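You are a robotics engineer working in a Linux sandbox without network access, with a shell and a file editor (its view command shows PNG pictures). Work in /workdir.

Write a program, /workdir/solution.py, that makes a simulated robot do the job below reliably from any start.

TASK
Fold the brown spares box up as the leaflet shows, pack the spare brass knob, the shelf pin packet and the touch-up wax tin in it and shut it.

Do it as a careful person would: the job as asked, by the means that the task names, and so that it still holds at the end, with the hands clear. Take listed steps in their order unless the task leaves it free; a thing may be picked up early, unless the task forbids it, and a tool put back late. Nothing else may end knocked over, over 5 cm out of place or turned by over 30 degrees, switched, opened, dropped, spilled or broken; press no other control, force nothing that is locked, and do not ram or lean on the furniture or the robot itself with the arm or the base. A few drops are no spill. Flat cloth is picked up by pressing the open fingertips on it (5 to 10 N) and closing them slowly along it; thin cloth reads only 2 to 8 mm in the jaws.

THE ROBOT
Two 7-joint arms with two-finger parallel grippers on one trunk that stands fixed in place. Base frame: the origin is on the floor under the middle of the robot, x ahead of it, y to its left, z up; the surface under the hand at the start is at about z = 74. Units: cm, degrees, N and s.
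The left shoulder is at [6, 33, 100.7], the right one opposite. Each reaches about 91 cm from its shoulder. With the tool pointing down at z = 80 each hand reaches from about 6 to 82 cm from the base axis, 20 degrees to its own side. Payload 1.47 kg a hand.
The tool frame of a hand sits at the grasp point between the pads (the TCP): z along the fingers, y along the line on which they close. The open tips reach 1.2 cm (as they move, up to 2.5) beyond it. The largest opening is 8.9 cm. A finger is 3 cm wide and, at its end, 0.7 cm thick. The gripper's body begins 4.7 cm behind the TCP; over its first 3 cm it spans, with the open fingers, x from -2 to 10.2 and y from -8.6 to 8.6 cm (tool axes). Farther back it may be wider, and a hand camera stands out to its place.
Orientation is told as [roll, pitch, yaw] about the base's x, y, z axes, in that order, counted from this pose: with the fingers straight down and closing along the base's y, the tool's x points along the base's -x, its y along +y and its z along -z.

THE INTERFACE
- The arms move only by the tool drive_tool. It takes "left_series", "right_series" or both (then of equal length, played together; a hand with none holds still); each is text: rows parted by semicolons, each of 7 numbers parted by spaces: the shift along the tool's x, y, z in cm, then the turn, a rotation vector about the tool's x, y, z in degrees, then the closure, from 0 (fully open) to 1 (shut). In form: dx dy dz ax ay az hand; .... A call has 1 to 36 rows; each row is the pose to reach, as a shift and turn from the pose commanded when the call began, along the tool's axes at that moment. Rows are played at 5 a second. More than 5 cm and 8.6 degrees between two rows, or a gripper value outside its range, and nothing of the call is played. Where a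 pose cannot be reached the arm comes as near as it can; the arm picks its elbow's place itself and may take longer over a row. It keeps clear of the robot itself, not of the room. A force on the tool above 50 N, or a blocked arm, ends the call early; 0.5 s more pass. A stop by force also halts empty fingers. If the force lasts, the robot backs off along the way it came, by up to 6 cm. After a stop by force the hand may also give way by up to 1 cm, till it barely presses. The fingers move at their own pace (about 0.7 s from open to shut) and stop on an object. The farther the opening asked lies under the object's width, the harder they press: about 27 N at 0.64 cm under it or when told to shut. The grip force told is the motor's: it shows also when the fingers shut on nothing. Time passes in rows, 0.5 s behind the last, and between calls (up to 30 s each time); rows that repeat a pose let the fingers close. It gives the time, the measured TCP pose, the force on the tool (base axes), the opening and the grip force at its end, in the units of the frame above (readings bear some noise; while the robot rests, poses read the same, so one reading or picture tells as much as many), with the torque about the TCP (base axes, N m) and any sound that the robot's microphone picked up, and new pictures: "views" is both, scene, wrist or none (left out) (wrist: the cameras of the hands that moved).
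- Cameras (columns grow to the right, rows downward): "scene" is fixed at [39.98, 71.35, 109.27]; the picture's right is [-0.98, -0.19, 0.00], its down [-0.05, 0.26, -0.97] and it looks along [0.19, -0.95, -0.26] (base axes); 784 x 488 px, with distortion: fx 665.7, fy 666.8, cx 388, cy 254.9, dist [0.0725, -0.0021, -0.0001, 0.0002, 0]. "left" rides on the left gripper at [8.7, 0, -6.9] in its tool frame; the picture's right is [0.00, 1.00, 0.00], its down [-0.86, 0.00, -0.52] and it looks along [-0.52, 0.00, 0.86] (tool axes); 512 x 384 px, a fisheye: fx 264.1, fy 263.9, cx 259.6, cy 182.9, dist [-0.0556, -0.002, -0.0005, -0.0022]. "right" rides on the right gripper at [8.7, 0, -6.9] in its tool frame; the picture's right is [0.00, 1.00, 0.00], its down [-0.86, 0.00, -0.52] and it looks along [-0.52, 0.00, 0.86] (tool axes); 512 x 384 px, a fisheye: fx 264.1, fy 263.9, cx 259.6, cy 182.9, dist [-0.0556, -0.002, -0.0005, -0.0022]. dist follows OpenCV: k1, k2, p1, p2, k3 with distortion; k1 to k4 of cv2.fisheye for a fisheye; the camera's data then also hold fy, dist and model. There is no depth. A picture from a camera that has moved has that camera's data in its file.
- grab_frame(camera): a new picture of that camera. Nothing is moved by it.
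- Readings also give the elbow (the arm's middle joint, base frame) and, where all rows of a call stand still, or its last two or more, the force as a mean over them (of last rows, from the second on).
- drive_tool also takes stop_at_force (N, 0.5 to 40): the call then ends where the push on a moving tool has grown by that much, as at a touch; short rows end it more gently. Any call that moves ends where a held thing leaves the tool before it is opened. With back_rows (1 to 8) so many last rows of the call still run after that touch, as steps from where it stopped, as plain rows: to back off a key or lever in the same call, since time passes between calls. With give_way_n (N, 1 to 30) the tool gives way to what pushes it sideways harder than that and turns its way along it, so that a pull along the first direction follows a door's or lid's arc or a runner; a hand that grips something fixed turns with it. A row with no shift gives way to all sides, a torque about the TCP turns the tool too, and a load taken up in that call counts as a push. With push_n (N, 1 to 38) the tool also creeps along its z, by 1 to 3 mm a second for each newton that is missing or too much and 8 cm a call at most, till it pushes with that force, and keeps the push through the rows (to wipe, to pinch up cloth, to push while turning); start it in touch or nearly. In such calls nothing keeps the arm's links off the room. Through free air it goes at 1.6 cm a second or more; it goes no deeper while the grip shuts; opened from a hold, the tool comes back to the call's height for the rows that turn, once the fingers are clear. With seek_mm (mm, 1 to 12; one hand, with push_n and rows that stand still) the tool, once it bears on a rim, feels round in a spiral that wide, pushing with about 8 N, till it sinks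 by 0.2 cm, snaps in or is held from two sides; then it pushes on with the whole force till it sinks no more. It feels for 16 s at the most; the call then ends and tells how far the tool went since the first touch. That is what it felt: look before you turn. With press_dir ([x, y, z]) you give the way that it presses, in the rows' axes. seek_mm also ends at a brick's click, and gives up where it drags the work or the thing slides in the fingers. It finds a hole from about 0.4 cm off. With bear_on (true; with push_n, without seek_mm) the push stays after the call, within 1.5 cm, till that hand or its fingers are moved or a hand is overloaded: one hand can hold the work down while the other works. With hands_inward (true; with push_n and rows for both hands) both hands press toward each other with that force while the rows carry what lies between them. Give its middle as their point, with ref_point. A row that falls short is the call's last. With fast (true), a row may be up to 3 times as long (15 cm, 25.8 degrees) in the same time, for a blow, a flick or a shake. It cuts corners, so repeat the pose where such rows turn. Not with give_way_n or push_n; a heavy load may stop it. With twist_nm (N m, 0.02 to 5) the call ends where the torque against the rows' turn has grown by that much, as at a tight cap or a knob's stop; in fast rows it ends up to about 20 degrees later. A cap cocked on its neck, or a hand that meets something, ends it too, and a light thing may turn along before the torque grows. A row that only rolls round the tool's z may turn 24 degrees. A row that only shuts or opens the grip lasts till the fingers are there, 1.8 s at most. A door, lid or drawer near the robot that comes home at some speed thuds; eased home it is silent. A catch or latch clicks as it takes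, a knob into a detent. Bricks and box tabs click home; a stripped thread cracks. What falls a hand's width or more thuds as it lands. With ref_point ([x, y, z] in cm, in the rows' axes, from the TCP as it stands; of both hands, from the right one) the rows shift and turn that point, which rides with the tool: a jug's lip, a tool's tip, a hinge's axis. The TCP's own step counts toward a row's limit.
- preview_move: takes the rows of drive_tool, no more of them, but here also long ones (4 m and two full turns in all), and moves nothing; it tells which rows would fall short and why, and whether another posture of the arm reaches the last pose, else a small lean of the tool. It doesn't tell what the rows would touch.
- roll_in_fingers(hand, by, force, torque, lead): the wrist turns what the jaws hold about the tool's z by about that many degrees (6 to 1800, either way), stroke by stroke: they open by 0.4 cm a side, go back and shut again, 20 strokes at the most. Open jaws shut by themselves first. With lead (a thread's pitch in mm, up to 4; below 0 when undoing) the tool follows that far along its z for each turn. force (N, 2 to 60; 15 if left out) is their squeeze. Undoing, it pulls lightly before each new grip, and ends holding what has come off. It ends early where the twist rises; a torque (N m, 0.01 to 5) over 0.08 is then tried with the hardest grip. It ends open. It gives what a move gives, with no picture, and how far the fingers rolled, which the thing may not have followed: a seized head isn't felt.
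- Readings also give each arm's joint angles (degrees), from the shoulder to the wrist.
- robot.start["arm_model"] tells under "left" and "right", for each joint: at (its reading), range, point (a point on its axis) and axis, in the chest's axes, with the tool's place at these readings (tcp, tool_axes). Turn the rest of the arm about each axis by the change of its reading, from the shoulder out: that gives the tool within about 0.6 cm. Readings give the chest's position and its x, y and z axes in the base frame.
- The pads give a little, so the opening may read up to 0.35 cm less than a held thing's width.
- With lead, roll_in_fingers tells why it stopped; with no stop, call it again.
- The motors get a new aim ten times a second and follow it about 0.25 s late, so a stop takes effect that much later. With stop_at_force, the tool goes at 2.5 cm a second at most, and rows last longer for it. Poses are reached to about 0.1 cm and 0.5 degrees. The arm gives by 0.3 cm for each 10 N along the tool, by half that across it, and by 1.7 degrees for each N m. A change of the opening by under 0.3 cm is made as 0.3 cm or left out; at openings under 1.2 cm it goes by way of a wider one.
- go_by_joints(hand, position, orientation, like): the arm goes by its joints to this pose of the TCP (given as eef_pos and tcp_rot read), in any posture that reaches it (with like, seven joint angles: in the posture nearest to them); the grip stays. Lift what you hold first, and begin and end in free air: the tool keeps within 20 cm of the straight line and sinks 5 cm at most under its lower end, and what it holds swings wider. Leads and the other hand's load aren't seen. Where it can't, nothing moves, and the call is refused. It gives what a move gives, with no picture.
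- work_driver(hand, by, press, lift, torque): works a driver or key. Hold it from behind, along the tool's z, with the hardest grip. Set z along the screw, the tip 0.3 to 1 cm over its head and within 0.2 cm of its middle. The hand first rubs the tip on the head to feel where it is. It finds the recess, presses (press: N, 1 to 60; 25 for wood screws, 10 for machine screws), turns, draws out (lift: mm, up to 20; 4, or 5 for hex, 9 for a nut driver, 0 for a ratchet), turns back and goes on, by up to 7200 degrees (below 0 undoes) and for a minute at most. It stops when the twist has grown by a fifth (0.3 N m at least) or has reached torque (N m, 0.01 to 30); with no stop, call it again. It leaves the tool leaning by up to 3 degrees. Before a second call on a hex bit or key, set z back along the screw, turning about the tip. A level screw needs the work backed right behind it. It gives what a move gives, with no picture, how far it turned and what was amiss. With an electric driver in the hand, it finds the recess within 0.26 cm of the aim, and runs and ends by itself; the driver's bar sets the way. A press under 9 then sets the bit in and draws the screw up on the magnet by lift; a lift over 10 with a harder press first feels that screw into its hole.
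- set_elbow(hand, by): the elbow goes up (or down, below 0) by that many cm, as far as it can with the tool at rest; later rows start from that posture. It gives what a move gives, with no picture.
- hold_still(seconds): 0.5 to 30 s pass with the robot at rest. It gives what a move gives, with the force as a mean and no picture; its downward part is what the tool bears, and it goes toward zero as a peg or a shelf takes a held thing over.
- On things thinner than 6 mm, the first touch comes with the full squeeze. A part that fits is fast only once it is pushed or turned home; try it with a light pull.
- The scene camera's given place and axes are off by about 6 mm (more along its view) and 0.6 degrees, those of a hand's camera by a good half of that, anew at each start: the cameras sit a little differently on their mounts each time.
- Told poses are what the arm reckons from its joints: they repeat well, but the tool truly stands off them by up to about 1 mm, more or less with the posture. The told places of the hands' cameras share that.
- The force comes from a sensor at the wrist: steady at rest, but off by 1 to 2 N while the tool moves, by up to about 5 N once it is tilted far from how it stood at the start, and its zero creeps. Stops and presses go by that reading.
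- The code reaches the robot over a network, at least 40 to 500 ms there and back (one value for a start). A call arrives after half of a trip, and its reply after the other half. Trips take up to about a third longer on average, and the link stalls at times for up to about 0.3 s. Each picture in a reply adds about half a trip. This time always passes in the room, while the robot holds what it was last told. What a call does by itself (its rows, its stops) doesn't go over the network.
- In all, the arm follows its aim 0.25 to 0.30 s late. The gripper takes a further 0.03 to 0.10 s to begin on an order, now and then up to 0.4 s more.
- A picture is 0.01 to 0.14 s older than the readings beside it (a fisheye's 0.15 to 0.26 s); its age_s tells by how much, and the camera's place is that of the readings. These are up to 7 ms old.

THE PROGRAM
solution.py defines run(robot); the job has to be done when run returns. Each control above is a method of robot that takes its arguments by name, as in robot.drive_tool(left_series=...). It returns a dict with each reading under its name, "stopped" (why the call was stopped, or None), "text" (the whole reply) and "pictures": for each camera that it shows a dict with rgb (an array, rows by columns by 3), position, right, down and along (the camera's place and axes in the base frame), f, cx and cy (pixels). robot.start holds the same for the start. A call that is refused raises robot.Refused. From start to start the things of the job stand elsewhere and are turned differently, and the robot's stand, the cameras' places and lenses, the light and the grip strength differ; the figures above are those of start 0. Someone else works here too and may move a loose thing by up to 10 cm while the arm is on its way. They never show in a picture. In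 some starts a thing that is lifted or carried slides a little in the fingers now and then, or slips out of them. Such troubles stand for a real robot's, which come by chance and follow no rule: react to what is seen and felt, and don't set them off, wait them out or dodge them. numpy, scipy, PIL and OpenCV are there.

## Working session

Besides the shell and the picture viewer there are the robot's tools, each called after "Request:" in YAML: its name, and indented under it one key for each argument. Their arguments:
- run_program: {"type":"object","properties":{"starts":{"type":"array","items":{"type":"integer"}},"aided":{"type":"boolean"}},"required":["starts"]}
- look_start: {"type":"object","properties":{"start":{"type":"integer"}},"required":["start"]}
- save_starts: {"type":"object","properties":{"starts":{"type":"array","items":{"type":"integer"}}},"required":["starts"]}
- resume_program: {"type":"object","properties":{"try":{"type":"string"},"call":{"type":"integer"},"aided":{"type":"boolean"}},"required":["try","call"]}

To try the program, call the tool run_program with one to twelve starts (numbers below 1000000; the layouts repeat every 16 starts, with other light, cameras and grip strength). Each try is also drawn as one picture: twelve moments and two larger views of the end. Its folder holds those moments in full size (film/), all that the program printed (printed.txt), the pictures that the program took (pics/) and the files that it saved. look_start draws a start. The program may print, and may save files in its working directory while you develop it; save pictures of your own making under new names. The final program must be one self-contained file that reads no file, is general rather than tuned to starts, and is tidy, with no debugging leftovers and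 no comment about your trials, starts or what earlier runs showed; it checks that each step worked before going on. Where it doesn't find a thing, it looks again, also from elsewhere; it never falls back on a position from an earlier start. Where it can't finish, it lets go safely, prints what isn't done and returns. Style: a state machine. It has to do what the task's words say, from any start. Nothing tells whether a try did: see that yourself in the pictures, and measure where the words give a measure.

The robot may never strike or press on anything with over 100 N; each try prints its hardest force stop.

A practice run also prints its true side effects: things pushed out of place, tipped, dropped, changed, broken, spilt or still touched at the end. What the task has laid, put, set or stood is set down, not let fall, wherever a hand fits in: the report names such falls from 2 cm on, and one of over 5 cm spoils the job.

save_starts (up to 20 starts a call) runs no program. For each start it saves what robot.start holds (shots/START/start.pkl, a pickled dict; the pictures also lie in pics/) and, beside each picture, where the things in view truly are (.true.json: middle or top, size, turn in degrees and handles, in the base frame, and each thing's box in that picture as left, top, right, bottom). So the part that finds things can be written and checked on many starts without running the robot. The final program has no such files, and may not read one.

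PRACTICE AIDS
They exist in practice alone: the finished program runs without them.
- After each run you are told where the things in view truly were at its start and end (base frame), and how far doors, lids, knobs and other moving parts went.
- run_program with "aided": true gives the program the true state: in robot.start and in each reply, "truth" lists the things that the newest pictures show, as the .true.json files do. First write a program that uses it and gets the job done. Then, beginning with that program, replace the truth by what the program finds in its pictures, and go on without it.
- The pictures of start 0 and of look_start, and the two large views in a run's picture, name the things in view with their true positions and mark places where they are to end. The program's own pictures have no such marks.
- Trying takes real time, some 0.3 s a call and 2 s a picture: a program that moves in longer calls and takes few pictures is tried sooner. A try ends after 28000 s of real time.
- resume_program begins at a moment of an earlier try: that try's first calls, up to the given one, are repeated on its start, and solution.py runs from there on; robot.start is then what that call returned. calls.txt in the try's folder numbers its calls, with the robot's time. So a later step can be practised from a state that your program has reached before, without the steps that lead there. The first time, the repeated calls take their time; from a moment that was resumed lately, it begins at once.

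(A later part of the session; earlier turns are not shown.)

Request:
run_program:
  starts: [82,16,66,98,49,55,56,58,61,63,67,68]
  aided: true

```text
start 82: the program ran to its end; ended at 788 s after 368 calls; force stops 1, the hardest at 50 N; side effects: none; picture: runs/057_start82/film.png
truly, at the start (base frame, cm): brown spares box middle [63.5, -9.5, 74.1], turned 149.0 degrees; spare brass knob middle [59.1, 26.1, 75.8], turned -73.0 degrees; brown spares box inside top [63.4, -9.6, 74.3], turned 149.0 degrees; shelf pin packet middle [66.5, 28.4, 75.3], turned -67.0 degrees; touch-up wax tin middle [74.0, 30.7, 75.3], turned -73.0 degrees; brown spares box right back ear middle [49.6, -12.3, 74.1], turned to 0.0 degrees (shut 90.0, open 0.0); brown spares box right side middle [54.4, -4.1, 74.1], turned to -0.0 degrees (shut 90.0, open 0.0); brown spares box right lid wing middle [45.6, -20.9, 74.1], turned to 0.0 degrees (shut 90.0, open 0.0); brown spares box right front ear middle [59.4, 4.3, 74.1], turned to -0.0 degrees (shut 90.0, open 0.0); brown spares box back wall middle [58.6, -17.7, 74.1], turned to -0.0 degrees (shut 90.0, open 0.0); spares dish middle [66.5, 28.4, 74.7], turned -73.0 degrees; brown spares box lid middle [54.0, -25.5, 74.1], turned to 0.0 degrees (shut 90.0, open 0.0); brown spares box front wall middle [68.4, -1.2, 74.1], turned to -0.0 degrees (shut 90.0, open 0.0); brown spares box lid flap middle [49.6, -32.9, 74.1], turned to 0.0 degrees (shut 90.0, open 0.0)
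truly, at the end (base frame, cm): brown spares box middle [50.0, -5.6, 74.1], turned -172.0 degrees; brown spares box inside top [50.0, -5.8, 74.3], turned -172.0 degrees; brown spares box wall top middle [49.0, 1.2, 79.0], turned to 85.9 degrees (shut 90.0, open 0.0); brown spares box front wall middle [49.0, 1.5, 76.6], turned to 89.4 degrees (shut 90.0, open 0.0); brown spares box inner wall middle [49.1, 0.8, 76.6], turned to 93.8 degrees (shut 90.0, open 0.0); brown spares box lid flap middle [49.1, 0.5, 77.0], turned to 88.3 degrees (shut 90.0, open 0.0); brown spares box lid middle [50.0, -6.2, 79.0], turned to 91.1 degrees (shut 90.0, open 0.0); brown spares box left lid wing middle [57.7, -4.8, 77.2], turned to 87.8 degrees (shut 90.0, open 0.0); brown spares box right lid wing middle [42.3, -6.9, 77.2], turned to 87.8 degrees (shut 90.0, open 0.0); brown spares box left side middle [58.0, -4.5, 76.6], turned to 90.0 degrees (shut 90.0, open 0.0); brown spares box right side middle [41.9, -6.7, 76.6], turned to 90.0 degrees (shut 90.0, open 0.0); spares dish middle [66.5, 28.4, 74.7], turned -73.0 degrees; brown spares box back wall middle [51.0, -12.7, 76.6], turned to 88.9 degrees (shut 90.0, open 0.0); spares box leaflet middle [90.0, -14.8, 87.3], turned -94.0 degrees
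truly, parts that move: brown spares box right back ear turns from 90 (shut) to 0 (open) degrees: 0 at the start, -11 to 155.2 on the way, 90.6 at the end; brown spares box right side turns from 90 (shut) to 0 (open) degrees: -0 at the start, -0 to 141.5 on the way, 90 at the end; brown spares box right lid wing turns from 90 (shut) to 0 (open) degrees: 0 at the start, 0 to 104.7 on the way, 87.8 at the end; brown spares box right front ear turns from 90 (shut) to 0 (open) degrees: -0 at the start, -10.7 to 146.3 on the way, 89.6 at the end; brown spares box back wall turns from 90 (shut) to 0 (open) degrees: -0 at the start, -0.7 to 90.5 on the way, 88.9 at the end; brown spares box lid turns from 90 (shut) to 0 (open) degrees: 0 at the start, -2 to 91.1 on the way, 91.1 at the end; brown spares box front wall turns from 90 (shut) to 0 (open) degrees: -0 at the start, -0 to 92.8 on the way, 89.4 at the end; brown spares box lid flap turns from 90 (shut) to 0 (open) degrees: 0 at the start, 0 to 111.3 on the way, 88.3 at the end
FAILED fold_front_ears a move was stopped: stopped in row 6 (right hand): the force on the tool passed its limit at 50 N (the readings are from after the stop); the commanded pose is now the measured one call 98
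The box is folded, packed and shut.

start 16: the program ran to its end; ended at 662 s after 358 calls; force stops 0; side effects: none; picture: runs/057_start16/film.png
truly, at the start (base frame, cm): brown spares box middle [60.2, -16.4, 74.1], turned 159.0 degrees; spare brass knob middle [55.8, 15.2, 75.8], turned -113.0 degrees; brown spares box inside top [60.2, -16.6, 74.3], turned 159.0 degrees; shelf pin packet middle [63.0, 12.1, 75.3], turned -107.0 degrees; touch-up wax tin middle [70.2, 9.1, 75.3], turned -113.0 degrees; brown spares box back wall middle [56.8, -25.4, 74.1], turned to -0.0 degrees (shut 90.0, open 0.0); brown spares box right back ear middle [47.0, -21.6, 74.1], turned to 0.0 degrees (shut 90.0, open 0.0); brown spares box lid middle [53.7, -33.9, 74.1], turned to -0.0 degrees (shut 90.0, open 0.0); brown spares box right lid wing middle [44.7, -30.8, 74.1], turned to 0.0 degrees (shut 90.0, open 0.0); brown spares box right side middle [50.3, -12.7, 74.1], turned to -0.0 degrees (shut 90.0, open 0.0); brown spares box left back ear middle [66.7, -29.0, 74.1], turned to 0.0 degrees (shut 90.0, open 0.0); brown spares box left lid wing middle [62.5, -37.5, 74.1], turned to 0.0 degrees (shut 90.0, open 0.0); brown spares box left side middle [70.1, -20.1, 74.1], turned to -0.0 degrees (shut 90.0, open 0.0); brown spares box lid flap middle [50.6, -41.9, 74.1], turned to 0.0 degrees (shut 90.0, open 0.0); brown spares box front wall middle [63.6, -7.5, 74.1], turned to -0.0 degrees (shut 90.0, open 0.0); brown spares box right front ear middle [53.8, -3.6, 74.1], turned to -0.0 degrees (shut 90.0, open 0.0)
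truly, at the end (base frame, cm): brown spares box middle [51.8, -13.4, 74.1], turned -177.0 degrees; brown spares box inside top [51.8, -13.5, 74.3], turned -177.0 degrees; brown spares box wall top middle [51.4, -6.5, 79.0], turned to 82.2 degrees (shut 90.0, open 0.0); brown spares box front wall middle [51.4, -6.2, 76.6], turned to 89.5 degrees (shut 90.0, open 0.0); brown spares box inner wall middle [51.5, -6.9, 76.7], turned to 98.2 degrees (shut 90.0, open 0.0); brown spares box lid flap middle [51.5, -7.3, 77.0], turned to 87.3 degrees (shut 90.0, open 0.0); spares dish middle [63.0, 12.1, 74.7], turned -113.0 degrees; brown spares box lid middle [51.8, -14.0, 79.0], turned to 91.2 degrees (shut 90.0, open 0.0); brown spares box left lid wing middle [59.6, -13.3, 77.2], turned to 87.6 degrees (shut 90.0, open 0.0); brown spares box right lid wing middle [44.1, -14.1, 77.2], turned to 87.6 degrees (shut 90.0, open 0.0); brown spares box left side middle [60.0, -13.0, 76.6], turned to 89.1 degrees (shut 90.0, open 0.0); brown spares box right side middle [43.6, -13.8, 76.6], turned to 89.1 degrees (shut 90.0, open 0.0); brown spares box back wall middle [52.2, -20.6, 76.6], turned to 88.6 degrees (shut 90.0, open 0.0)
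truly, parts that move: brown spares box back wall turns from 90 (shut) to 0 (open) degrees: -0 at the start, -0.7 to 90.5 on the way, 88.6 at the end; brown spares box right back ear turns from 90 (shut) to 0 (open) degrees: 0 at the start, -12.4 to 151.9 on the way, 90 at the end; brown spares box lid turns from 90 (shut) to 0 (open) degrees: -0 at the start, -0.1 to 91.2 on the way, 91.2 at the end; brown spares box right lid wing turns from 90 (shut) to 0 (open) degrees: 0 at the start, 0 to 104.9 on the way, 87.6 at the end; brown spares box right side turns from 90 (shut) to 0 (open) degrees: -0 at the start, -0.5 to 142.3 on the way, 89.1 at the end; brown spares box left back ear turns from 90 (shut) to 0 (open) degrees: 0 at the start, -10.9 to 151.9 on the way, 90 at the end; brown spares box left lid wing turns from 90 (shut) to 0 (open) degrees: 0 at the start, 0 to 104.9 on the way, 87.6 at the end; brown spares box left side turns from 90 (shut) to 0 (open) degrees: -0 at the start, -0 to 141.6 on the way, 89.1 at the end
The box is folded, packed and shut.

start 66: the program ran to its end; ended at 687 s after 354 calls; force stops 0; side effects: none; picture: runs/057_start66/film.png
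truly, at the start (base frame, cm): brown spares box middle [63.5, -9.5, 74.1], turned 149.0 degrees; spare brass knob middle [59.1, 26.1, 75.8], turned -73.0 degrees; brown spares box inside top [63.4, -9.6, 74.3], turned 149.0 degrees; shelf pin packet middle [66.6, 28.4, 75.3], turned -67.0 degrees; touch-up wax tin middle [74.0, 30.7, 75.3], turned -73.0 degrees; brown spares box right back ear middle [49.6, -12.3, 74.1], turned to 0.0 degrees (shut 90.0, open 0.0); brown spares box right side middle [54.4, -4.1, 74.1], turned to -0.0 degrees (shut 90.0, open 0.0); brown spares box right lid wing middle [45.6, -20.9, 74.1], turned to 0.0 degrees (shut 90.0, open 0.0); brown spares box back wall middle [58.6, -17.7, 74.1], turned to -0.0 degrees (shut 90.0, open 0.0); brown spares box lid middle [54.0, -25.5, 74.1], turned to 0.0 degrees (shut 90.0, open 0.0); brown spares box right front ear middle [59.4, 4.3, 74.1], turned to -0.0 degrees (shut 90.0, open 0.0); brown spares box lid flap middle [49.6, -32.9, 74.1], turned to 0.0 degrees (shut 90.0, open 0.0); brown spares box front wall middle [68.4, -1.3, 74.1], turned to -0.0 degrees (shut 90.0, open 0.0); brown spares box left back ear middle [67.7, -23.1, 74.1], turned to 0.0 degrees (shut 90.0, open 0.0); brown spares box wall top middle [69.8, 1.1, 74.1], turned to -0.0 degrees (shut 90.0, open 0.0); brown spares box left lid wing middle [62.0, -30.6, 74.1], turned to 0.0 degrees (shut 90.0, open 0.0)
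truly, at the end (base frame, cm): brown spares box middle [50.6, -5.3, 74.1], turned -175.0 degrees; brown spares box inside top [50.6, -5.5, 74.3], turned -175.0 degrees; brown spares box wall top middle [50.0, 1.5, 79.0], turned to 86.7 degrees (shut 90.0, open 0.0); brown spares box front wall middle [50.0, 1.9, 76.6], turned to 89.5 degrees (shut 90.0, open 0.0); brown spares box inner wall middle [50.1, 1.2, 76.6], turned to 93.7 degrees (shut 90.0, open 0.0); brown spares box lid flap middle [50.1, 0.8, 77.0], turned to 86.4 degrees (shut 90.0, open 0.0); brown spares box lid middle [50.6, -6.0, 78.9], turned to 92.1 degrees (shut 90.0, open 0.0); brown spares box left lid wing middle [58.4, -5.0, 77.1], turned to 87.8 degrees (shut 90.0, open 0.0); brown spares box left side middle [58.7, -4.6, 76.6], turned to 90.0 degrees (shut 90.0, open 0.0); brown spares box right lid wing middle [42.9, -6.3, 77.1], turned to 87.9 degrees (shut 90.0, open 0.0); brown spares box right side middle [42.5, -5.9, 76.6], turned to 90.3 degrees (shut 90.0, open 0.0); spares dish middle [66.6, 28.4, 74.7], turned -73.0 degrees; brown spares box back wall middle [51.2, -12.5, 76.6], turned to 87.9 degrees (shut 90.0, open 0.0); spares box leaflet middle [90.0, -14.8, 87.3], turned -94.0 degrees
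truly, parts that move: brown spares box right back ear turns from 90 (shut) to 0 (open) degrees: 0 at the start, -12.9 to 151.8 on the way, 89.5 at the end; brown spares box right side turns from 90 (shut) to 0 (open) degrees: -0 at the start, -0 to 142.3 on the way, 90.3 at the end; brown spares box right lid wing turns from 90 (shut) to 0 (open) degrees: 0 at the start, 0 to 105.4 on the way, 87.9 at the end; brown spares box back wall turns from 90 (shut) to 0 (open) degrees: -0 at the start, -0.4 to 90.5 on the way, 87.9 at the end; brown spares box lid turns from 90 (shut) to 0 (open) degrees: 0 at the start, -0.2 to 92.1 on the way, 92.1 at the end; brown spares box right front ear turns from 90 (shut) to 0 (open) degrees: -0 at the start, -12.6 to 146.8 on the way, 89.6 at the end; brown spares box lid flap turns from 90 (shut) to 0 (open) degrees: 0 at the start, 0 to 112.3 on the way, 86.4 at the end; brown spares box front wall turns from 90 (shut) to 0 (open) degrees: -0 at the start, -0 to 93.1 on the way, 89.5 at the end
The box is folded, packed and shut.

start 98: the program ran to its end; ended at 686 s after 354 calls; force stops 0; side effects: none; picture: runs/057_start98/film.png
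truly, at the start (base frame, cm): brown spares box middle [63.5, -9.5, 74.1], turned 149.0 degrees; spare brass knob middle [59.1, 26.1, 75.8], turned -73.0 degrees; brown spares box inside top [63.4, -9.6, 74.3], turned 149.0 degrees; shelf pin packet middle [66.5, 28.4, 75.3], turned -67.0 degrees; touch-up wax tin middle [74.0, 30.7, 75.3], turned -73.0 degrees; brown spares box right back ear middle [49.6, -12.3, 74.1], turned to 0.0 degrees (shut 90.0, open 0.0); brown spares box right lid wing middle [45.6, -20.9, 74.1], turned to 0.0 degrees (shut 90.0, open 0.0); brown spares box right side middle [54.4, -4.1, 74.1], turned to -0.0 degrees (shut 90.0, open 0.0); brown spares box back wall middle [58.6, -17.7, 74.1], turned to -0.0 degrees (shut 90.0, open 0.0); brown spares box lid middle [54.0, -25.5, 74.1], turned to 0.0 degrees (shut 90.0, open 0.0); brown spares box right front ear middle [59.4, 4.3, 74.1], turned to -0.0 degrees (shut 90.0, open 0.0); brown spares box lid flap middle [49.6, -32.9, 74.1], turned to 0.0 degrees (shut 90.0, open 0.0); spares dish middle [66.5, 28.4, 74.7], turned -73.0 degrees; brown spares box front wall middle [68.4, -1.2, 74.1], turned to -0.0 degrees (shut 90.0, open 0.0)
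truly, at the end (base frame, cm): brown spares box middle [50.3, -4.8, 74.1], turned -174.0 degrees; brown spares box inside top [50.3, -5.0, 74.3], turned -174.0 degrees; brown spares box wall top middle [49.6, 2.0, 79.0], turned to 86.1 degrees (shut 90.0, open 0.0); brown spares box front wall middle [49.5, 2.3, 76.6], turned to 89.5 degrees (shut 90.0, open 0.0); brown spares box inner wall middle [49.6, 1.7, 76.6], turned to 94.3 degrees (shut 90.0, open 0.0); brown spares box lid flap middle [49.7, 1.2, 77.0], turned to 85.6 degrees (shut 90.0, open 0.0); brown spares box lid middle [50.4, -5.5, 79.0], turned to 92.6 degrees (shut 90.0, open 0.0); brown spares box right lid wing middle [42.6, -6.1, 77.1], turned to 87.9 degrees (shut 90.0, open 0.0); brown spares box right side middle [42.2, -5.7, 76.6], turned to 90.3 degrees (shut 90.0, open 0.0); brown spares box left side middle [58.4, -3.9, 76.6], turned to 89.9 degrees (shut 90.0, open 0.0); spares dish middle [66.6, 28.5, 74.7], turned -73.0 degrees; brown spares box back wall middle [51.1, -12.0, 76.6], turned to 87.3 degrees (shut 90.0, open 0.0); spares box leaflet middle [90.0, -14.8, 87.3], turned -94.0 degrees
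truly, parts that move: brown spares box right back ear turns from 90 (shut) to 0 (open) degrees: 0 at the start, -11.7 to 151.8 on the way, 89.4 at the end; brown spares box right lid wing turns from 90 (shut) to 0 (open) degrees: 0 at the start, 0 to 104.4 on the way, 87.9 at the end; brown spares box right side turns from 90 (shut) to 0 (open) degrees: -0 at the start, -0.1 to 142.1 on the way, 90.3 at the end; brown spares box back wall turns from 90 (shut) to 0 (open) degrees: -0 at the start, -0.4 to 90.5 on the way, 87.3 at the end; brown spares box lid turns from 90 (shut) to 0 (open) degrees: 0 at the start, -0.2 to 92.6 on the way, 92.6 at the end; brown spares box right front ear turns from 90 (shut) to 0 (open) degrees: -0 at the start, -11.5 to 145.9 on the way, 89.6 at the end; brown spares box lid flap turns from 90 (shut) to 0 (open) degrees: 0 at the start, 0 to 114.4 on the way, 85.6 at the end; brown spares box front wall turns from 90 (shut) to 0 (open) degrees: -0 at the start, -0 to 94 on the way, 89.5 at the end
The box is folded, packed and shut.

start 49: the program ran to its end; ended at 657 s after 349 calls; force stops 0; side effects: none; picture: runs/057_start49/film.png
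truly, at the start (base frame, cm): brown spares box middle [45.5, -24.7, 74.1], turned -162.0 degrees; spare brass knob middle [49.7, 21.9, 75.8], turned -147.0 degrees; brown spares box inside top [45.6, -24.8, 74.3], turned -162.0 degrees; shelf pin packet middle [54.0, 15.3, 75.3], turned -141.0 degrees; touch-up wax tin middle [58.2, 8.8, 75.3], turned -147.0 degrees; spares dish middle [54.0, 15.3, 74.7], turned -147.0 degrees; brown spares box front wall middle [42.6, -15.5, 74.1], turned to -0.0 degrees (shut 90.0, open 0.0); brown spares box wall top middle [41.8, -12.9, 74.1], turned to -0.0 degrees (shut 90.0, open 0.0); brown spares box inner wall middle [41.0, -10.4, 74.1], turned to 0.0 degrees (shut 90.0, open 0.0); brown spares box left front ear middle [52.6, -12.2, 74.1], turned to -0.0 degrees (shut 90.0, open 0.0); brown spares box right front ear middle [32.5, -18.6, 74.1], turned to -0.0 degrees (shut 90.0, open 0.0); brown spares box left side middle [55.6, -21.4, 74.1], turned to -0.0 degrees (shut 90.0, open 0.0); brown spares box right side middle [35.5, -27.9, 74.1], turned to -0.0 degrees (shut 90.0, open 0.0); brown spares box back wall middle [48.5, -33.8, 74.1], turned to -0.0 degrees (shut 90.0, open 0.0); brown spares box left back ear middle [58.5, -30.5, 74.1], turned to 0.0 degrees (shut 90.0, open 0.0); brown spares box right back ear middle [38.4, -37.0, 74.1], turned to 0.0 degrees (shut 90.0, open 0.0)
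truly, at the end (base frame, cm): brown spares box inside top [46.5, -15.7, 74.3], turned -177.0 degrees; brown spares box wall top middle [46.2, -8.7, 79.0], turned to 85.8 degrees (shut 90.0, open 0.0); brown spares box front wall middle [46.2, -8.4, 76.6], turned to 89.5 degrees (shut 90.0, open 0.0); brown spares box inner wall middle [46.2, -9.1, 76.6], turned to 94.6 degrees (shut 90.0, open 0.0); brown spares box lid flap middle [46.2, -9.5, 77.0], turned to 86.9 degrees (shut 90.0, open 0.0); spares dish middle [54.0, 15.4, 74.7], turned -147.0 degrees; brown spares box lid middle [46.5, -16.2, 79.0], turned to 91.6 degrees (shut 90.0, open 0.0); brown spares box right lid wing middle [38.7, -16.3, 77.1], turned to 87.8 degrees (shut 90.0, open 0.0); brown spares box left lid wing middle [54.3, -15.6, 77.1], turned to 87.8 degrees (shut 90.0, open 0.0); brown spares box right side middle [38.3, -15.9, 76.6], turned to 90.0 degrees (shut 90.0, open 0.0); brown spares box left side middle [54.6, -15.2, 76.6], turned to 90.0 degrees (shut 90.0, open 0.0); brown spares box back wall middle [46.8, -22.8, 76.6], turned to 88.4 degrees (shut 90.0, open 0.0); spares box leaflet middle [78.0, -19.2, 87.3], turned -91.0 degrees
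truly, parts that move: brown spares box front wall turns from 90 (shut) to 0 (open) degrees: -0 at the start, -0 to 93.2 on the way, 89.5 at the end; brown spares box wall top turns from 90 (shut) to 0 (open) degrees: -0 at the start, -0 to 97.8 on the way, 85.8 at the end; brown spares box inner wall turns from 90 (shut) to 0 (open) degrees: 0 at the start, 0 to 102.1 on the way, 94.6 at the end; brown spares box left front ear turns from 90 (shut) to 0 (open) degrees: -0 at the start, -10.9 to 146.6 on the way, 89.6 at the end; brown spares box right front ear turns from 90 (shut) to 0 (open) degrees: -0 at the start, -12.6 to 146.5 on the way, 89.6 at the end; brown spares box left side turns from 90 (shut) to 0 (open) degrees: -0 at the start, -0 to 141.7 on the way, 90 at the end; brown spares box right side turns from 90 (shut) to 0 (open) degrees: -0 at the start, -0 to 142.4 on the way, 90 at the end; brown spares box back wall turns from 90 (shut) to 0 (open) degrees: -0 at the start, -0.5 to 90.5 on the way, 88.4 at the end
The box is folded, packed and shut.

start 55: the program ran to its end; ended at 684 s after 351 calls; force stops 0; side effects: none; picture: runs/057_start55/film.png
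truly, at the start (base frame, cm): brown spares box middle [64.2, -5.4, 74.1], turned -163.0 degrees; spare brass knob middle [76.0, 29.0, 75.8], turned 126.0 degrees; brown spares box inside top [64.3, -5.5, 74.3], turned -163.0 degrees; shelf pin packet middle [69.7, 24.4, 75.3], turned 132.0 degrees; touch-up wax tin middle [63.4, 19.8, 75.3], turned 126.0 degrees; brown spares box right side middle [54.1, -8.5, 74.1], turned to -0.0 degrees (shut 90.0, open 0.0); brown spares box right front ear middle [51.2, 0.8, 74.1], turned to -0.0 degrees (shut 90.0, open 0.0); brown spares box right back ear middle [57.0, -17.6, 74.1], turned to 0.0 degrees (shut 90.0, open 0.0); brown spares box front wall middle [61.4, 3.8, 74.1], turned to -0.0 degrees (shut 90.0, open 0.0); brown spares box wall top middle [60.5, 6.4, 74.1], turned to -0.0 degrees (shut 90.0, open 0.0); brown spares box back wall middle [67.1, -14.5, 74.1], turned to -0.0 degrees (shut 90.0, open 0.0); brown spares box inner wall middle [59.7, 9.0, 74.1], turned to 0.0 degrees (shut 90.0, open 0.0); brown spares box right lid wing middle [60.8, -26.3, 74.1], turned to 0.0 degrees (shut 90.0, open 0.0); brown spares box lid middle [69.7, -23.1, 74.1], turned to 0.0 degrees (shut 90.0, open 0.0); brown spares box left side middle [74.3, -2.2, 74.1], turned to -0.0 degrees (shut 90.0, open 0.0); brown spares box left front ear middle [71.4, 7.1, 74.1], turned to -0.0 degrees (shut 90.0, open 0.0)
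truly, at the end (base frame, cm): brown spares box middle [51.5, -4.7, 74.1], turned -175.0 degrees; brown spares box inside top [51.5, -4.8, 74.3], turned -175.0 degrees; brown spares box wall top middle [50.9, 2.2, 79.0], turned to 84.8 degrees (shut 90.0, open 0.0); brown spares box front wall middle [50.8, 2.5, 76.6], turned to 89.5 degrees (shut 90.0, open 0.0); brown spares box inner wall middle [50.9, 1.8, 76.6], turned to 95.7 degrees (shut 90.0, open 0.0); brown spares box lid flap middle [50.9, 1.4, 77.0], turned to 87.2 degrees (shut 90.0, open 0.0); brown spares box lid middle [51.6, -5.3, 79.0], turned to 91.3 degrees (shut 90.0, open 0.0); brown spares box left lid wing middle [59.3, -4.3, 77.2], turned to 87.8 degrees (shut 90.0, open 0.0); brown spares box right lid wing middle [43.8, -5.7, 77.2], turned to 87.8 degrees (shut 90.0, open 0.0); brown spares box left side middle [59.6, -3.9, 76.6], turned to 89.9 degrees (shut 90.0, open 0.0); brown spares box right side middle [43.4, -5.4, 76.6], turned to 90.0 degrees (shut 90.0, open 0.0); spares dish middle [69.6, 24.5, 74.7], turned 125.0 degrees; brown spares box back wall middle [52.2, -11.9, 76.6], turned to 88.6 degrees (shut 90.0, open 0.0)
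truly, parts that move: brown spares box right side turns from 90 (shut) to 0 (open) degrees: -0 at the start, -1.1 to 142.9 on the way, 90 at the end; brown spares box right front ear turns from 90 (shut) to 0 (open) degrees: -0 at the start, -13.5 to 146.5 on the way, 89.6 at the end; brown spares box right back ear turns from 90 (shut) to 0 (open) degrees: 0 at the start, -13.8 to 153 on the way, 90 at the end; brown spares box front wall turns from 90 (shut) to 0 (open) degrees: -0 at the start, -0 to 93.2 on the way, 89.5 at the end; brown spares box wall top turns from 90 (shut) to 0 (open) degrees: -0 at the start, -0 to 97.9 on the way, 84.8 at the end; brown spares box back wall turns from 90 (shut) to 0 (open) degrees: -0 at the start, -0.5 to 90.5 on the way, 88.6 at the end; brown spares box inner wall turns from 90 (shut) to 0 (open) degrees: 0 at the start, 0 to 103.7 on the way, 95.7 at the end; brown spares box right lid wing turns from 90 (shut) to 0 (open) degrees: 0 at the start, 0 to 104.5 on the way, 87.8 at the end
The box is folded, packed and shut.

start 56: the program ran to its end; ended at 661 s after 359 calls; force stops 0; side effects: none; picture: runs/057_start56/film.png
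truly, at the start (base frame, cm): brown spares box middle [48.3, -14.8, 74.1], turned 169.0 degrees; spare brass knob middle [55.2, 18.6, 75.8], turned 115.0 degrees; brown spares box inside top [48.2, -14.9, 74.3], turned 169.0 degrees; shelf pin packet middle [48.1, 15.3, 75.3], turned 121.0 degrees; touch-up wax tin middle [41.1, 12.0, 75.3], turned 115.0 degrees; brown spares box back wall middle [46.4, -24.1, 74.1], turned to -0.0 degrees (shut 90.0, open 0.0); brown spares box left back ear middle [56.7, -26.2, 74.1], turned to 0.0 degrees (shut 90.0, open 0.0); brown spares box right back ear middle [36.0, -22.0, 74.1], turned to 0.0 degrees (shut 90.0, open 0.0); brown spares box left side middle [58.6, -16.8, 74.1], turned to -0.0 degrees (shut 90.0, open 0.0); brown spares box lid middle [44.6, -33.0, 74.1], turned to 0.0 degrees (shut 90.0, open 0.0); brown spares box right side middle [37.9, -12.7, 74.1], turned to -0.0 degrees (shut 90.0, open 0.0); brown spares box left lid wing middle [53.8, -35.2, 74.1], turned to 0.0 degrees (shut 90.0, open 0.0); brown spares box right lid wing middle [35.2, -31.4, 74.1], turned to 0.0 degrees (shut 90.0, open 0.0); brown spares box front wall middle [50.2, -5.4, 74.1], turned to -0.0 degrees (shut 90.0, open 0.0); brown spares box wall top middle [50.7, -2.7, 74.1], turned to -0.0 degrees (shut 90.0, open 0.0); brown spares box left front ear middle [60.5, -7.3, 74.1], turned to -0.0 degrees (shut 90.0, open 0.0)
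truly, at the end (base frame, cm): brown spares box middle [47.1, -15.3, 74.1], turned -176.0 degrees; brown spares box inside top [47.1, -15.5, 74.3], turned -176.0 degrees; brown spares box wall top middle [46.6, -8.5, 79.0], turned to 86.2 degrees (shut 90.0, open 0.0); spares dish middle [48.1, 15.3, 74.7], turned 115.0 degrees; brown spares box front wall middle [46.5, -8.1, 76.6], turned to 89.4 degrees (shut 90.0, open 0.0); brown spares box inner wall middle [46.6, -8.8, 76.6], turned to 93.7 degrees (shut 90.0, open 0.0); brown spares box lid flap middle [46.6, -9.2, 77.0], turned to 88.9 degrees (shut 90.0, open 0.0); brown spares box lid middle [47.1, -15.8, 79.0], turned to 90.4 degrees (shut 90.0, open 0.0); brown spares box left lid wing middle [54.8, -14.9, 77.1], turned to 87.8 degrees (shut 90.0, open 0.0); brown spares box right lid wing middle [39.3, -16.1, 77.1], turned to 87.9 degrees (shut 90.0, open 0.0); brown spares box left side middle [55.2, -14.7, 76.6], turned to 89.9 degrees (shut 90.0, open 0.0); brown spares box right side middle [39.0, -15.9, 76.6], turned to 90.3 degrees (shut 90.0, open 0.0); brown spares box back wall middle [47.6, -22.4, 76.6], turned to 89.6 degrees (shut 90.0, open 0.0); spares box leaflet middle [74.6, -30.5, 87.3], turned -94.0 degrees
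truly, parts that move: brown spares box back wall turns from 90 (shut) to 0 (open) degrees: -0 at the start, -0.6 to 90.5 on the way, 89.6 at the end; brown spares box left back ear turns from 90 (shut) to 0 (open) degrees: 0 at the start, -8.8 to 152.2 on the way, 90 at the end; brown spares box right back ear turns from 90 (shut) to 0 (open) degrees: 0 at the start, -13.9 to 153 on the way, 90 at the end; brown spares box left side turns from 90 (shut) to 0 (open) degrees: -0 at the start, -0 to 140.6 on the way, 89.9 at the end; brown spares box lid turns from 90 (shut) to 0 (open) degrees: 0 at the start, -0.2 to 90.4 on the way, 90.4 at the end; brown spares box right side turns from 90 (shut) to 0 (open) degrees: -0 at the start, -0 to 142.9 on the way, 90.3 at the end; brown spares box left lid wing turns from 90 (shut) to 0 (open) degrees: 0 at the start, 0 to 104.9 on the way, 87.8 at the end; brown spares box right lid wing turns from 90 (shut) to 0 (open) degrees: 0 at the start, 0 to 105.3 on the way, 87.9 at the end
The box is folded, packed and shut.

start 58: the program ran to its end; ended at 695 s after 373 calls; force stops 0; side effects: none; picture: runs/057_start58/film.png
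truly, at the start (base frame, cm): brown spares box middle [48.2, -5.3, 74.1], turned 150.0 degrees; spare brass knob middle [44.4, 35.4, 75.8], turned 177.0 degrees; brown spares box inside top [48.2, -5.4, 74.3], turned 150.0 degrees; shelf pin packet middle [44.0, 27.6, 75.3], turned -177.0 degrees; touch-up wax tin middle [43.6, 19.8, 75.3], turned 177.0 degrees; brown spares box left side middle [57.4, -10.6, 74.1], turned to -0.0 degrees (shut 90.0, open 0.0); brown spares box back wall middle [43.4, -13.6, 74.1], turned to -0.0 degrees (shut 90.0, open 0.0); brown spares box left back ear middle [52.6, -18.8, 74.1], turned to 0.0 degrees (shut 90.0, open 0.0); brown spares box front wall middle [53.0, 3.0, 74.1], turned to -0.0 degrees (shut 90.0, open 0.0); brown spares box left front ear middle [62.3, -2.1, 74.1], turned to -0.0 degrees (shut 90.0, open 0.0); brown spares box right side middle [39.1, 0.0, 74.1], turned to -0.0 degrees (shut 90.0, open 0.0); brown spares box wall top middle [54.4, 5.4, 74.1], turned to -0.0 degrees (shut 90.0, open 0.0); brown spares box right back ear middle [34.3, -8.2, 74.1], turned to 0.0 degrees (shut 90.0, open 0.0); brown spares box inner wall middle [55.8, 7.7, 74.1], turned to -0.0 degrees (shut 90.0, open 0.0); brown spares box lid middle [38.9, -21.4, 74.1], turned to -0.0 degrees (shut 90.0, open 0.0); brown spares box left lid wing middle [47.0, -26.4, 74.1], turned to 0.0 degrees (shut 90.0, open 0.0)
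truly, at the end (base frame, cm): brown spares box middle [50.1, -6.8, 74.1], turned -175.0 degrees; brown spares box inside top [50.1, -7.0, 74.3], turned -175.0 degrees; brown spares box wall top middle [49.4, 0.0, 79.0], turned to 84.8 degrees (shut 90.0, open 0.0); brown spares box front wall middle [49.4, 0.3, 76.6], turned to 89.5 degrees (shut 90.0, open 0.0); brown spares box inner wall middle [49.5, -0.3, 76.6], turned to 95.7 degrees (shut 90.0, open 0.0); brown spares box lid flap middle [49.5, -0.7, 77.0], turned to 87.2 degrees (shut 90.0, open 0.0); spares dish middle [44.0, 27.6, 74.7], turned 177.0 degrees; brown spares box lid middle [50.1, -7.4, 79.0], turned to 91.3 degrees (shut 90.0, open 0.0); brown spares box left lid wing middle [57.8, -6.4, 77.2], turned to 87.6 degrees (shut 90.0, open 0.0); brown spares box right lid wing middle [42.3, -7.8, 77.2], turned to 87.6 degrees (shut 90.0, open 0.0); brown spares box left side middle [58.2, -6.1, 76.6], turned to 89.1 degrees (shut 90.0, open 0.0); brown spares box right side middle [41.9, -7.5, 76.6], turned to 89.1 degrees (shut 90.0, open 0.0); brown spares box back wall middle [50.7, -14.0, 76.6], turned to 88.6 degrees (shut 90.0, open 0.0); brown spares box right back ear middle [45.2, -14.1, 76.6], turned to 89.5 degrees (shut 90.0, open 0.0); spares box leaflet middle [85.2, -15.4, 87.3], turned -81.0 degrees
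truly, parts that move: brown spares box left side turns from 90 (shut) to 0 (open) degrees: -0 at the start, -0 to 141.4 on the way, 89.1 at the end; brown spares box back wall turns from 90 (shut) to 0 (open) degrees: -0 at the start, -0.5 to 90.5 on the way, 88.6 at the end; brown spares box left back ear turns from 90 (shut) to 0 (open) degrees: 0 at the start, -10.5 to 155.1 on the way, 89.5 at the end; brown spares box front wall turns from 90 (shut) to 0 (open) degrees: -0 at the start, -0.1 to 93.7 on the way, 89.5 at the end; brown spares box left front ear turns from 90 (shut) to 0 (open) degrees: -0 at the start, -10.2 to 145.2 on the way, 89.6 at the end; brown spares box right side turns from 90 (shut) to 0 (open) degrees: -0 at the start, -0 to 142.2 on the way, 89.1 at the end; brown spares box wall top turns from 90 (shut) to 0 (open) degrees: -0 at the start, -0 to 97.9 on the way, 84.8 at the end; brown spares box right back ear turns from 90 (shut) to 0 (open) degrees: 0 at the start, -12.2 to 149.7 on the way, 89.5 at the end
FAILED pack the shelf pin packet is not in the fingers call 282
The box is folded, packed and shut.

start 61: the program ran to its end; ended at 771 s after 353 calls; force stops 0; side effects: none; picture: runs/057_start61/film.png
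truly, at the start (base frame, cm): brown spares box middle [54.3, -2.6, 74.1], turned 160.0 degrees; spare brass knob middle [38.4, 24.5, 75.8], turned -95.0 degrees; brown spares box inside top [54.2, -2.7, 74.3], turned 160.0 degrees; shelf pin packet middle [46.2, 23.8, 75.3], turned -89.0 degrees; touch-up wax tin middle [54.0, 23.1, 75.3], turned -95.0 degrees; spares dish middle [46.2, 23.8, 74.7], turned -95.0 degrees; brown spares box right back ear middle [41.1, -7.9, 74.1], turned to 0.0 degrees (shut 90.0, open 0.0); brown spares box right lid wing middle [38.8, -17.0, 74.1], turned to 0.0 degrees (shut 90.0, open 0.0); brown spares box right side middle [44.3, 1.1, 74.1], turned to -0.0 degrees (shut 90.0, open 0.0); brown spares box back wall middle [51.0, -11.5, 74.1], turned to -0.0 degrees (shut 90.0, open 0.0); brown spares box lid middle [47.8, -20.0, 74.1], turned to 0.0 degrees (shut 90.0, open 0.0); brown spares box lid flap middle [44.9, -28.1, 74.1], turned to 0.0 degrees (shut 90.0, open 0.0); brown spares box right front ear middle [47.7, 10.2, 74.1], turned to -0.0 degrees (shut 90.0, open 0.0); brown spares box inner wall middle [59.4, 11.5, 74.1], turned to 0.0 degrees (shut 90.0, open 0.0); brown spares box left back ear middle [60.9, -15.1, 74.1], turned to 0.0 degrees (shut 90.0, open 0.0); brown spares box left lid wing middle [56.7, -23.6, 74.1], turned to 0.0 degrees (shut 90.0, open 0.0)
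truly, at the end (base frame, cm): brown spares box middle [47.1, -5.0, 74.1], turned -172.0 degrees; brown spares box inside top [47.1, -5.2, 74.3], turned -172.0 degrees; brown spares box wall top middle [46.1, 1.8, 79.0], turned to 86.3 degrees (shut 90.0, open 0.0); spares dish middle [46.2, 23.8, 74.7], turned -95.0 degrees; brown spares box front wall middle [46.0, 2.1, 76.6], turned to 89.4 degrees (shut 90.0, open 0.0); brown spares box inner wall middle [46.1, 1.4, 76.6], turned to 93.7 degrees (shut 90.0, open 0.0); brown spares box lid flap middle [46.2, 1.1, 77.0], turned to 88.2 degrees (shut 90.0, open 0.0); brown spares box lid middle [47.1, -5.6, 79.0], turned to 90.9 degrees (shut 90.0, open 0.0); brown spares box left lid wing middle [54.8, -4.1, 77.1], turned to 87.8 degrees (shut 90.0, open 0.0); brown spares box right lid wing middle [39.4, -6.4, 77.1], turned to 87.8 degrees (shut 90.0, open 0.0); brown spares box left side middle [55.1, -3.8, 76.6], turned to 90.0 degrees (shut 90.0, open 0.0); brown spares box right side middle [39.0, -6.2, 76.6], turned to 90.0 degrees (shut 90.0, open 0.0); brown spares box back wall middle [48.1, -12.1, 76.6], turned to 89.1 degrees (shut 90.0, open 0.0); spares box leaflet middle [79.0, -4.0, 87.3], turned -99.0 degrees
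truly, parts that move: brown spares box right back ear turns from 90 (shut) to 0 (open) degrees: 0 at the start, -12.5 to 151.4 on the way, 89.5 at the end; brown spares box right lid wing turns from 90 (shut) to 0 (open) degrees: 0 at the start, 0 to 104.9 on the way, 87.8 at the end; brown spares box right side turns from 90 (shut) to 0 (open) degrees: -0 at the start, -0 to 142.2 on the way, 90 at the end; brown spares box back wall turns from 90 (shut) to 0 (open) degrees: -0 at the start, -0.4 to 90.5 on the way, 89.1 at the end; brown spares box lid turns from 90 (shut) to 0 (open) degrees: 0 at the start, -0.2 to 90.9 on the way, 90.9 at the end; brown spares box lid flap turns from 90 (shut) to 0 (open) degrees: 0 at the start, 0 to 116.9 on the way, 88.2 at the end; brown spares box right front ear turns from 90 (shut) to 0 (open) degrees: -0 at the start, -12.2 to 146.3 on the way, 89.6 at the end; brown spares box inner wall turns from 90 (shut) to 0 (open) degrees: 0 at the start, 0 to 105.7 on the way, 93.7 at the end
The box is folded, packed and shut.

start 63: the program ran to its end; ended at 692 s after 360 calls; force stops 0; side effects: none; picture: runs/057_start63/film.png
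truly, at the start (base frame, cm): brown spares box middle [58.6, -8.9, 74.1], turned 166.0 degrees; spare brass knob middle [62.5, 17.3, 75.8], turned -49.0 degrees; brown spares box inside top [58.6, -9.0, 74.3], turned 166.0 degrees; shelf pin packet middle [68.4, 22.4, 75.3], turned -43.0 degrees; touch-up wax tin middle [74.2, 27.5, 75.3], turned -49.0 degrees; brown spares box right back ear middle [46.1, -15.6, 74.1], turned to 0.0 degrees (shut 90.0, open 0.0); brown spares box right side middle [48.3, -6.4, 74.1], turned to -0.0 degrees (shut 90.0, open 0.0); spares dish middle [68.4, 22.4, 74.7], turned -49.0 degrees; brown spares box right lid wing middle [44.9, -25.0, 74.1], turned to 0.0 degrees (shut 90.0, open 0.0); brown spares box back wall middle [56.4, -18.2, 74.1], turned to -0.0 degrees (shut 90.0, open 0.0); brown spares box right front ear middle [50.7, 3.1, 74.1], turned to -0.0 degrees (shut 90.0, open 0.0); brown spares box lid middle [54.2, -27.0, 74.1], turned to -0.0 degrees (shut 90.0, open 0.0); brown spares box front wall middle [60.9, 0.5, 74.1], turned to -0.0 degrees (shut 90.0, open 0.0); brown spares box wall top middle [61.5, 3.1, 74.1], turned to -0.0 degrees (shut 90.0, open 0.0); brown spares box left back ear middle [66.6, -20.6, 74.1], turned to 0.0 degrees (shut 90.0, open 0.0); brown spares box inner wall middle [62.2, 5.7, 74.1], turned to 0.0 degrees (shut 90.0, open 0.0)
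truly, at the end (base frame, cm): brown spares box middle [50.6, -7.7, 74.1], turned -173.0 degrees; brown spares box inside top [50.6, -7.9, 74.3], turned -173.0 degrees; brown spares box wall top middle [49.8, -0.9, 79.0], turned to 81.7 degrees (shut 90.0, open 0.0); brown spares box front wall middle [49.8, -0.6, 76.6], turned to 89.5 degrees (shut 90.0, open 0.0); brown spares box inner wall middle [49.8, -1.3, 76.7], turned to 98.3 degrees (shut 90.0, open 0.0); brown spares box lid flap middle [49.9, -1.7, 77.0], turned to 87.7 degrees (shut 90.0, open 0.0); brown spares box lid middle [50.7, -8.3, 79.0], turned to 91.2 degrees (shut 90.0, open 0.0); brown spares box right lid wing middle [42.9, -9.0, 77.2], turned to 87.6 degrees (shut 90.0, open 0.0); brown spares box left lid wing middle [58.4, -7.1, 77.2], turned to 87.6 degrees (shut 90.0, open 0.0); brown spares box right side middle [42.5, -8.7, 76.6], turned to 89.1 degrees (shut 90.0, open 0.0); brown spares box left side middle [58.7, -6.8, 76.6], turned to 89.1 degrees (shut 90.0, open 0.0); spares dish middle [68.4, 22.4, 74.7], turned -49.0 degrees; brown spares box back wall middle [51.5, -14.9, 76.6], turned to 88.7 degrees (shut 90.0, open 0.0); spares box leaflet middle [88.2, -26.2, 87.3], turned -93.0 degrees
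truly, parts that move: brown spares box right back ear turns from 90 (shut) to 0 (open) degrees: 0 at the start, -10.1 to 151.1 on the way, 90 at the end; brown spares box right side turns from 90 (shut) to 0 (open) degrees: -0 at the start, -0.4 to 141.2 on the way, 89.1 at the end; brown spares box right lid wing turns from 90 (shut) to 0 (open) degrees: 0 at the start, 0 to 104.6 on the way, 87.6 at the end; brown spares box back wall turns from 90 (shut) to 0 (open) degrees: -0 at the start, -0.4 to 90.5 on the way, 88.7 at the end; brown spares box right front ear turns from 90 (shut) to 0 (open) degrees: -0 at the start, -9.9 to 147 on the way, 89.6 at the end; brown spares box lid turns from 90 (shut) to 0 (open) degrees: -0 at the start, -0.2 to 91.2 on the way, 91.2 at the end; brown spares box front wall turns from 90 (shut) to 0 (open) degrees: -0 at the start, -0.2 to 93.3 on the way, 89.5 at the end; brown spares box wall top turns from 90 (shut) to 0 (open) degrees: -0 at the start, -0 to 97.9 on the way, 81.7 at the end
The box is folded, packed and shut.

start 67: the program ran to its end; ended at 758 s after 350 calls; force stops 0; side effects: none; picture: runs/057_start67/film.png
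truly, at the start (base frame, cm): brown spares box middle [57.3, -7.0, 74.1], turned -178.0 degrees; spare brass knob middle [56.7, 33.4, 75.8], turned -147.0 degrees; brown spares box inside top [57.3, -7.2, 74.3], turned -178.0 degrees; shelf pin packet middle [61.0, 26.9, 75.3], turned -141.0 degrees; touch-up wax tin middle [65.2, 20.3, 75.3], turned -147.0 degrees; brown spares box right side middle [46.7, -7.4, 74.1], turned to -0.0 degrees (shut 90.0, open 0.0); brown spares box right back ear middle [47.1, -16.9, 74.1], turned to 0.0 degrees (shut 90.0, open 0.0); brown spares box right front ear middle [46.4, 2.3, 74.1], turned to -0.0 degrees (shut 90.0, open 0.0); brown spares box back wall middle [57.7, -16.6, 74.1], turned to -0.0 degrees (shut 90.0, open 0.0); brown spares box front wall middle [56.9, 2.6, 74.1], turned to -0.0 degrees (shut 90.0, open 0.0); brown spares box wall top middle [56.8, 5.3, 74.1], turned to -0.0 degrees (shut 90.0, open 0.0); brown spares box right lid wing middle [48.5, -26.3, 74.1], turned to 0.0 degrees (shut 90.0, open 0.0); brown spares box inner wall middle [56.7, 8.0, 74.1], turned to 0.0 degrees (shut 90.0, open 0.0); brown spares box lid middle [58.0, -25.6, 74.1], turned to 0.0 degrees (shut 90.0, open 0.0); brown spares box left side middle [67.9, -6.6, 74.1], turned to -0.0 degrees (shut 90.0, open 0.0); brown spares box left back ear middle [68.2, -16.1, 74.1], turned to 0.0 degrees (shut 90.0, open 0.0)
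truly, at the end (base frame, cm): brown spares box middle [48.5, -4.2, 74.1], turned -173.0 degrees; brown spares box inside top [48.5, -4.4, 74.3], turned -173.0 degrees; brown spares box wall top middle [47.6, 2.6, 79.0], turned to 86.1 degrees (shut 90.0, open 0.0); brown spares box front wall middle [47.5, 2.9, 76.6], turned to 89.4 degrees (shut 90.0, open 0.0); brown spares box inner wall middle [47.6, 2.2, 76.6], turned to 93.6 degrees (shut 90.0, open 0.0); brown spares box lid flap middle [47.7, 1.8, 77.0], turned to 88.0 degrees (shut 90.0, open 0.0); brown spares box lid middle [48.5, -4.8, 79.0], turned to 91.2 degrees (shut 90.0, open 0.0); spares dish middle [61.0, 26.9, 74.7], turned -147.0 degrees; brown spares box left lid wing middle [56.2, -3.5, 77.1], turned to 87.6 degrees (shut 90.0, open 0.0); brown spares box right lid wing middle [40.8, -5.5, 77.1], turned to 87.6 degrees (shut 90.0, open 0.0); brown spares box left side middle [56.6, -3.1, 76.6], turned to 89.1 degrees (shut 90.0, open 0.0); brown spares box right side middle [40.3, -5.3, 76.6], turned to 89.1 degrees (shut 90.0, open 0.0); brown spares box back wall middle [49.4, -11.4, 76.6], turned to 88.7 degrees (shut 90.0, open 0.0)
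truly, parts that move: brown spares box right side turns from 90 (shut) to 0 (open) degrees: -0 at the start, -0.4 to 141.9 on the way, 89.1 at the end; brown spares box right back ear turns from 90 (shut) to 0 (open) degrees: 0 at the start, -11.9 to 156.3 on the way, 89.5 at the end; brown spares box right front ear turns from 90 (shut) to 0 (open) degrees: -0 at the start, -11.7 to 146.9 on the way, 89.6 at the end; brown spares box back wall turns from 90 (shut) to 0 (open) degrees: -0 at the start, -0.5 to 90.5 on the way, 88.7 at the end; brown spares box front wall turns from 90 (shut) to 0 (open) degrees: -0 at the start, -0 to 93 on the way, 89.4 at the end; brown spares box wall top turns from 90 (shut) to 0 (open) degrees: -0 at the start, -0 to 96.2 on the way, 86.1 at the end; brown spares box right lid wing turns from 90 (shut) to 0 (open) degrees: 0 at the start, 0 to 104.4 on the way, 87.6 at the end; brown spares box inner wall turns from 90 (shut) to 0 (open) degrees: 0 at the start, 0 to 101.5 on the way, 93.6 at the end
The box is folded, packed and shut.

start 68: the program ran to its end; ended at 737 s after 353 calls; force stops 0; side effects: none; picture: runs/057_start68/film.png
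truly, at the start (base frame, cm): brown spares box middle [59.5, -12.4, 74.1], turned -144.0 degrees; spare brass knob middle [64.6, 25.1, 75.8], turned 132.0 degrees; brown spares box inside top [59.6, -12.5, 74.3], turned -144.0 degrees; shelf pin packet middle [58.8, 19.9, 75.3], turned 138.0 degrees; touch-up wax tin middle [53.0, 14.7, 75.3], turned 132.0 degrees; spares dish middle [58.8, 19.9, 74.7], turned 132.0 degrees; brown spares box right front ear middle [45.3, -10.6, 74.1], turned to -0.0 degrees (shut 90.0, open 0.0); brown spares box right side middle [50.9, -18.5, 74.1], turned to -0.0 degrees (shut 90.0, open 0.0); brown spares box right back ear middle [56.5, -26.2, 74.1], turned to 0.0 degrees (shut 90.0, open 0.0); brown spares box front wall middle [53.9, -4.6, 74.1], turned to -0.0 degrees (shut 90.0, open 0.0); brown spares box wall top middle [52.3, -2.4, 74.1], turned to -0.0 degrees (shut 90.0, open 0.0); brown spares box inner wall middle [50.7, -0.2, 74.1], turned to 0.0 degrees (shut 90.0, open 0.0); brown spares box back wall middle [65.1, -20.1, 74.1], turned to -0.0 degrees (shut 90.0, open 0.0); brown spares box left front ear middle [62.4, 1.7, 74.1], turned to -0.0 degrees (shut 90.0, open 0.0); brown spares box right lid wing middle [62.8, -33.3, 74.1], turned to 0.0 degrees (shut 90.0, open 0.0); brown spares box left side middle [68.1, -6.2, 74.1], turned to -0.0 degrees (shut 90.0, open 0.0)
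truly, at the end (base frame, cm): brown spares box middle [50.8, -12.6, 74.1], turned -178.0 degrees; brown spares box inside top [50.8, -12.8, 74.3], turned -178.0 degrees; brown spares box wall top middle [50.5, -5.8, 79.0], turned to 86.0 degrees (shut 90.0, open 0.0); brown spares box front wall middle [50.5, -5.5, 76.6], turned to 89.5 degrees (shut 90.0, open 0.0); brown spares box inner wall middle [50.5, -6.1, 76.6], turned to 94.4 degrees (shut 90.0, open 0.0); brown spares box lid flap middle [50.6, -6.5, 77.0], turned to 87.3 degrees (shut 90.0, open 0.0); spares dish middle [58.8, 19.9, 74.7], turned 132.0 degrees; brown spares box lid middle [50.8, -13.2, 79.0], turned to 91.3 degrees (shut 90.0, open 0.0); brown spares box left lid wing middle [58.5, -12.7, 77.1], turned to 87.8 degrees (shut 90.0, open 0.0); brown spares box right lid wing middle [43.0, -13.2, 77.1], turned to 87.8 degrees (shut 90.0, open 0.0); brown spares box left side middle [58.9, -12.3, 76.6], turned to 90.0 degrees (shut 90.0, open 0.0); brown spares box right side middle [42.6, -12.9, 76.6], turned to 90.0 degrees (shut 90.0, open 0.0); brown spares box back wall middle [51.0, -19.8, 76.6], turned to 88.7 degrees (shut 90.0, open 0.0); brown spares box right back ear middle [45.6, -19.7, 76.5], turned to 89.5 degrees (shut 90.0, open 0.0); spares box leaflet middle [89.8, -10.3, 87.3], turned -81.0 degrees
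truly, parts that move: brown spares box right front ear turns from 90 (shut) to 0 (open) degrees: -0 at the start, -14.7 to 146 on the way, 89.6 at the end; brown spares box right side turns from 90 (shut) to 0 (open) degrees: -0 at the start, -0 to 143.4 on the way, 90 at the end; brown spares box right back ear turns from 90 (shut) to 0 (open) degrees: 0 at the start, -14.9 to 151.7 on the way, 89.5 at the end; brown spares box front wall turns from 90 (shut) to 0 (open) degrees: -0 at the start, -0 to 92.9 on the way, 89.5 at the end; brown spares box wall top turns from 90 (shut) to 0 (open) degrees: -0 at the start, -0 to 98.2 on the way, 86 at the end; brown spares box inner wall turns from 90 (shut) to 0 (open) degrees: 0 at the start, 0 to 102.2 on the way, 94.4 at the end; brown spares box back wall turns from 90 (shut) to 0 (open) degrees: -0 at the start, -0.5 to 90.5 on the way, 88.7 at the end; brown spares box left front ear turns from 90 (shut) to 0 (open) degrees: -0 at the start, -12.6 to 147 on the way, 89.6 at the end
The box is folded, packed and shut.
```

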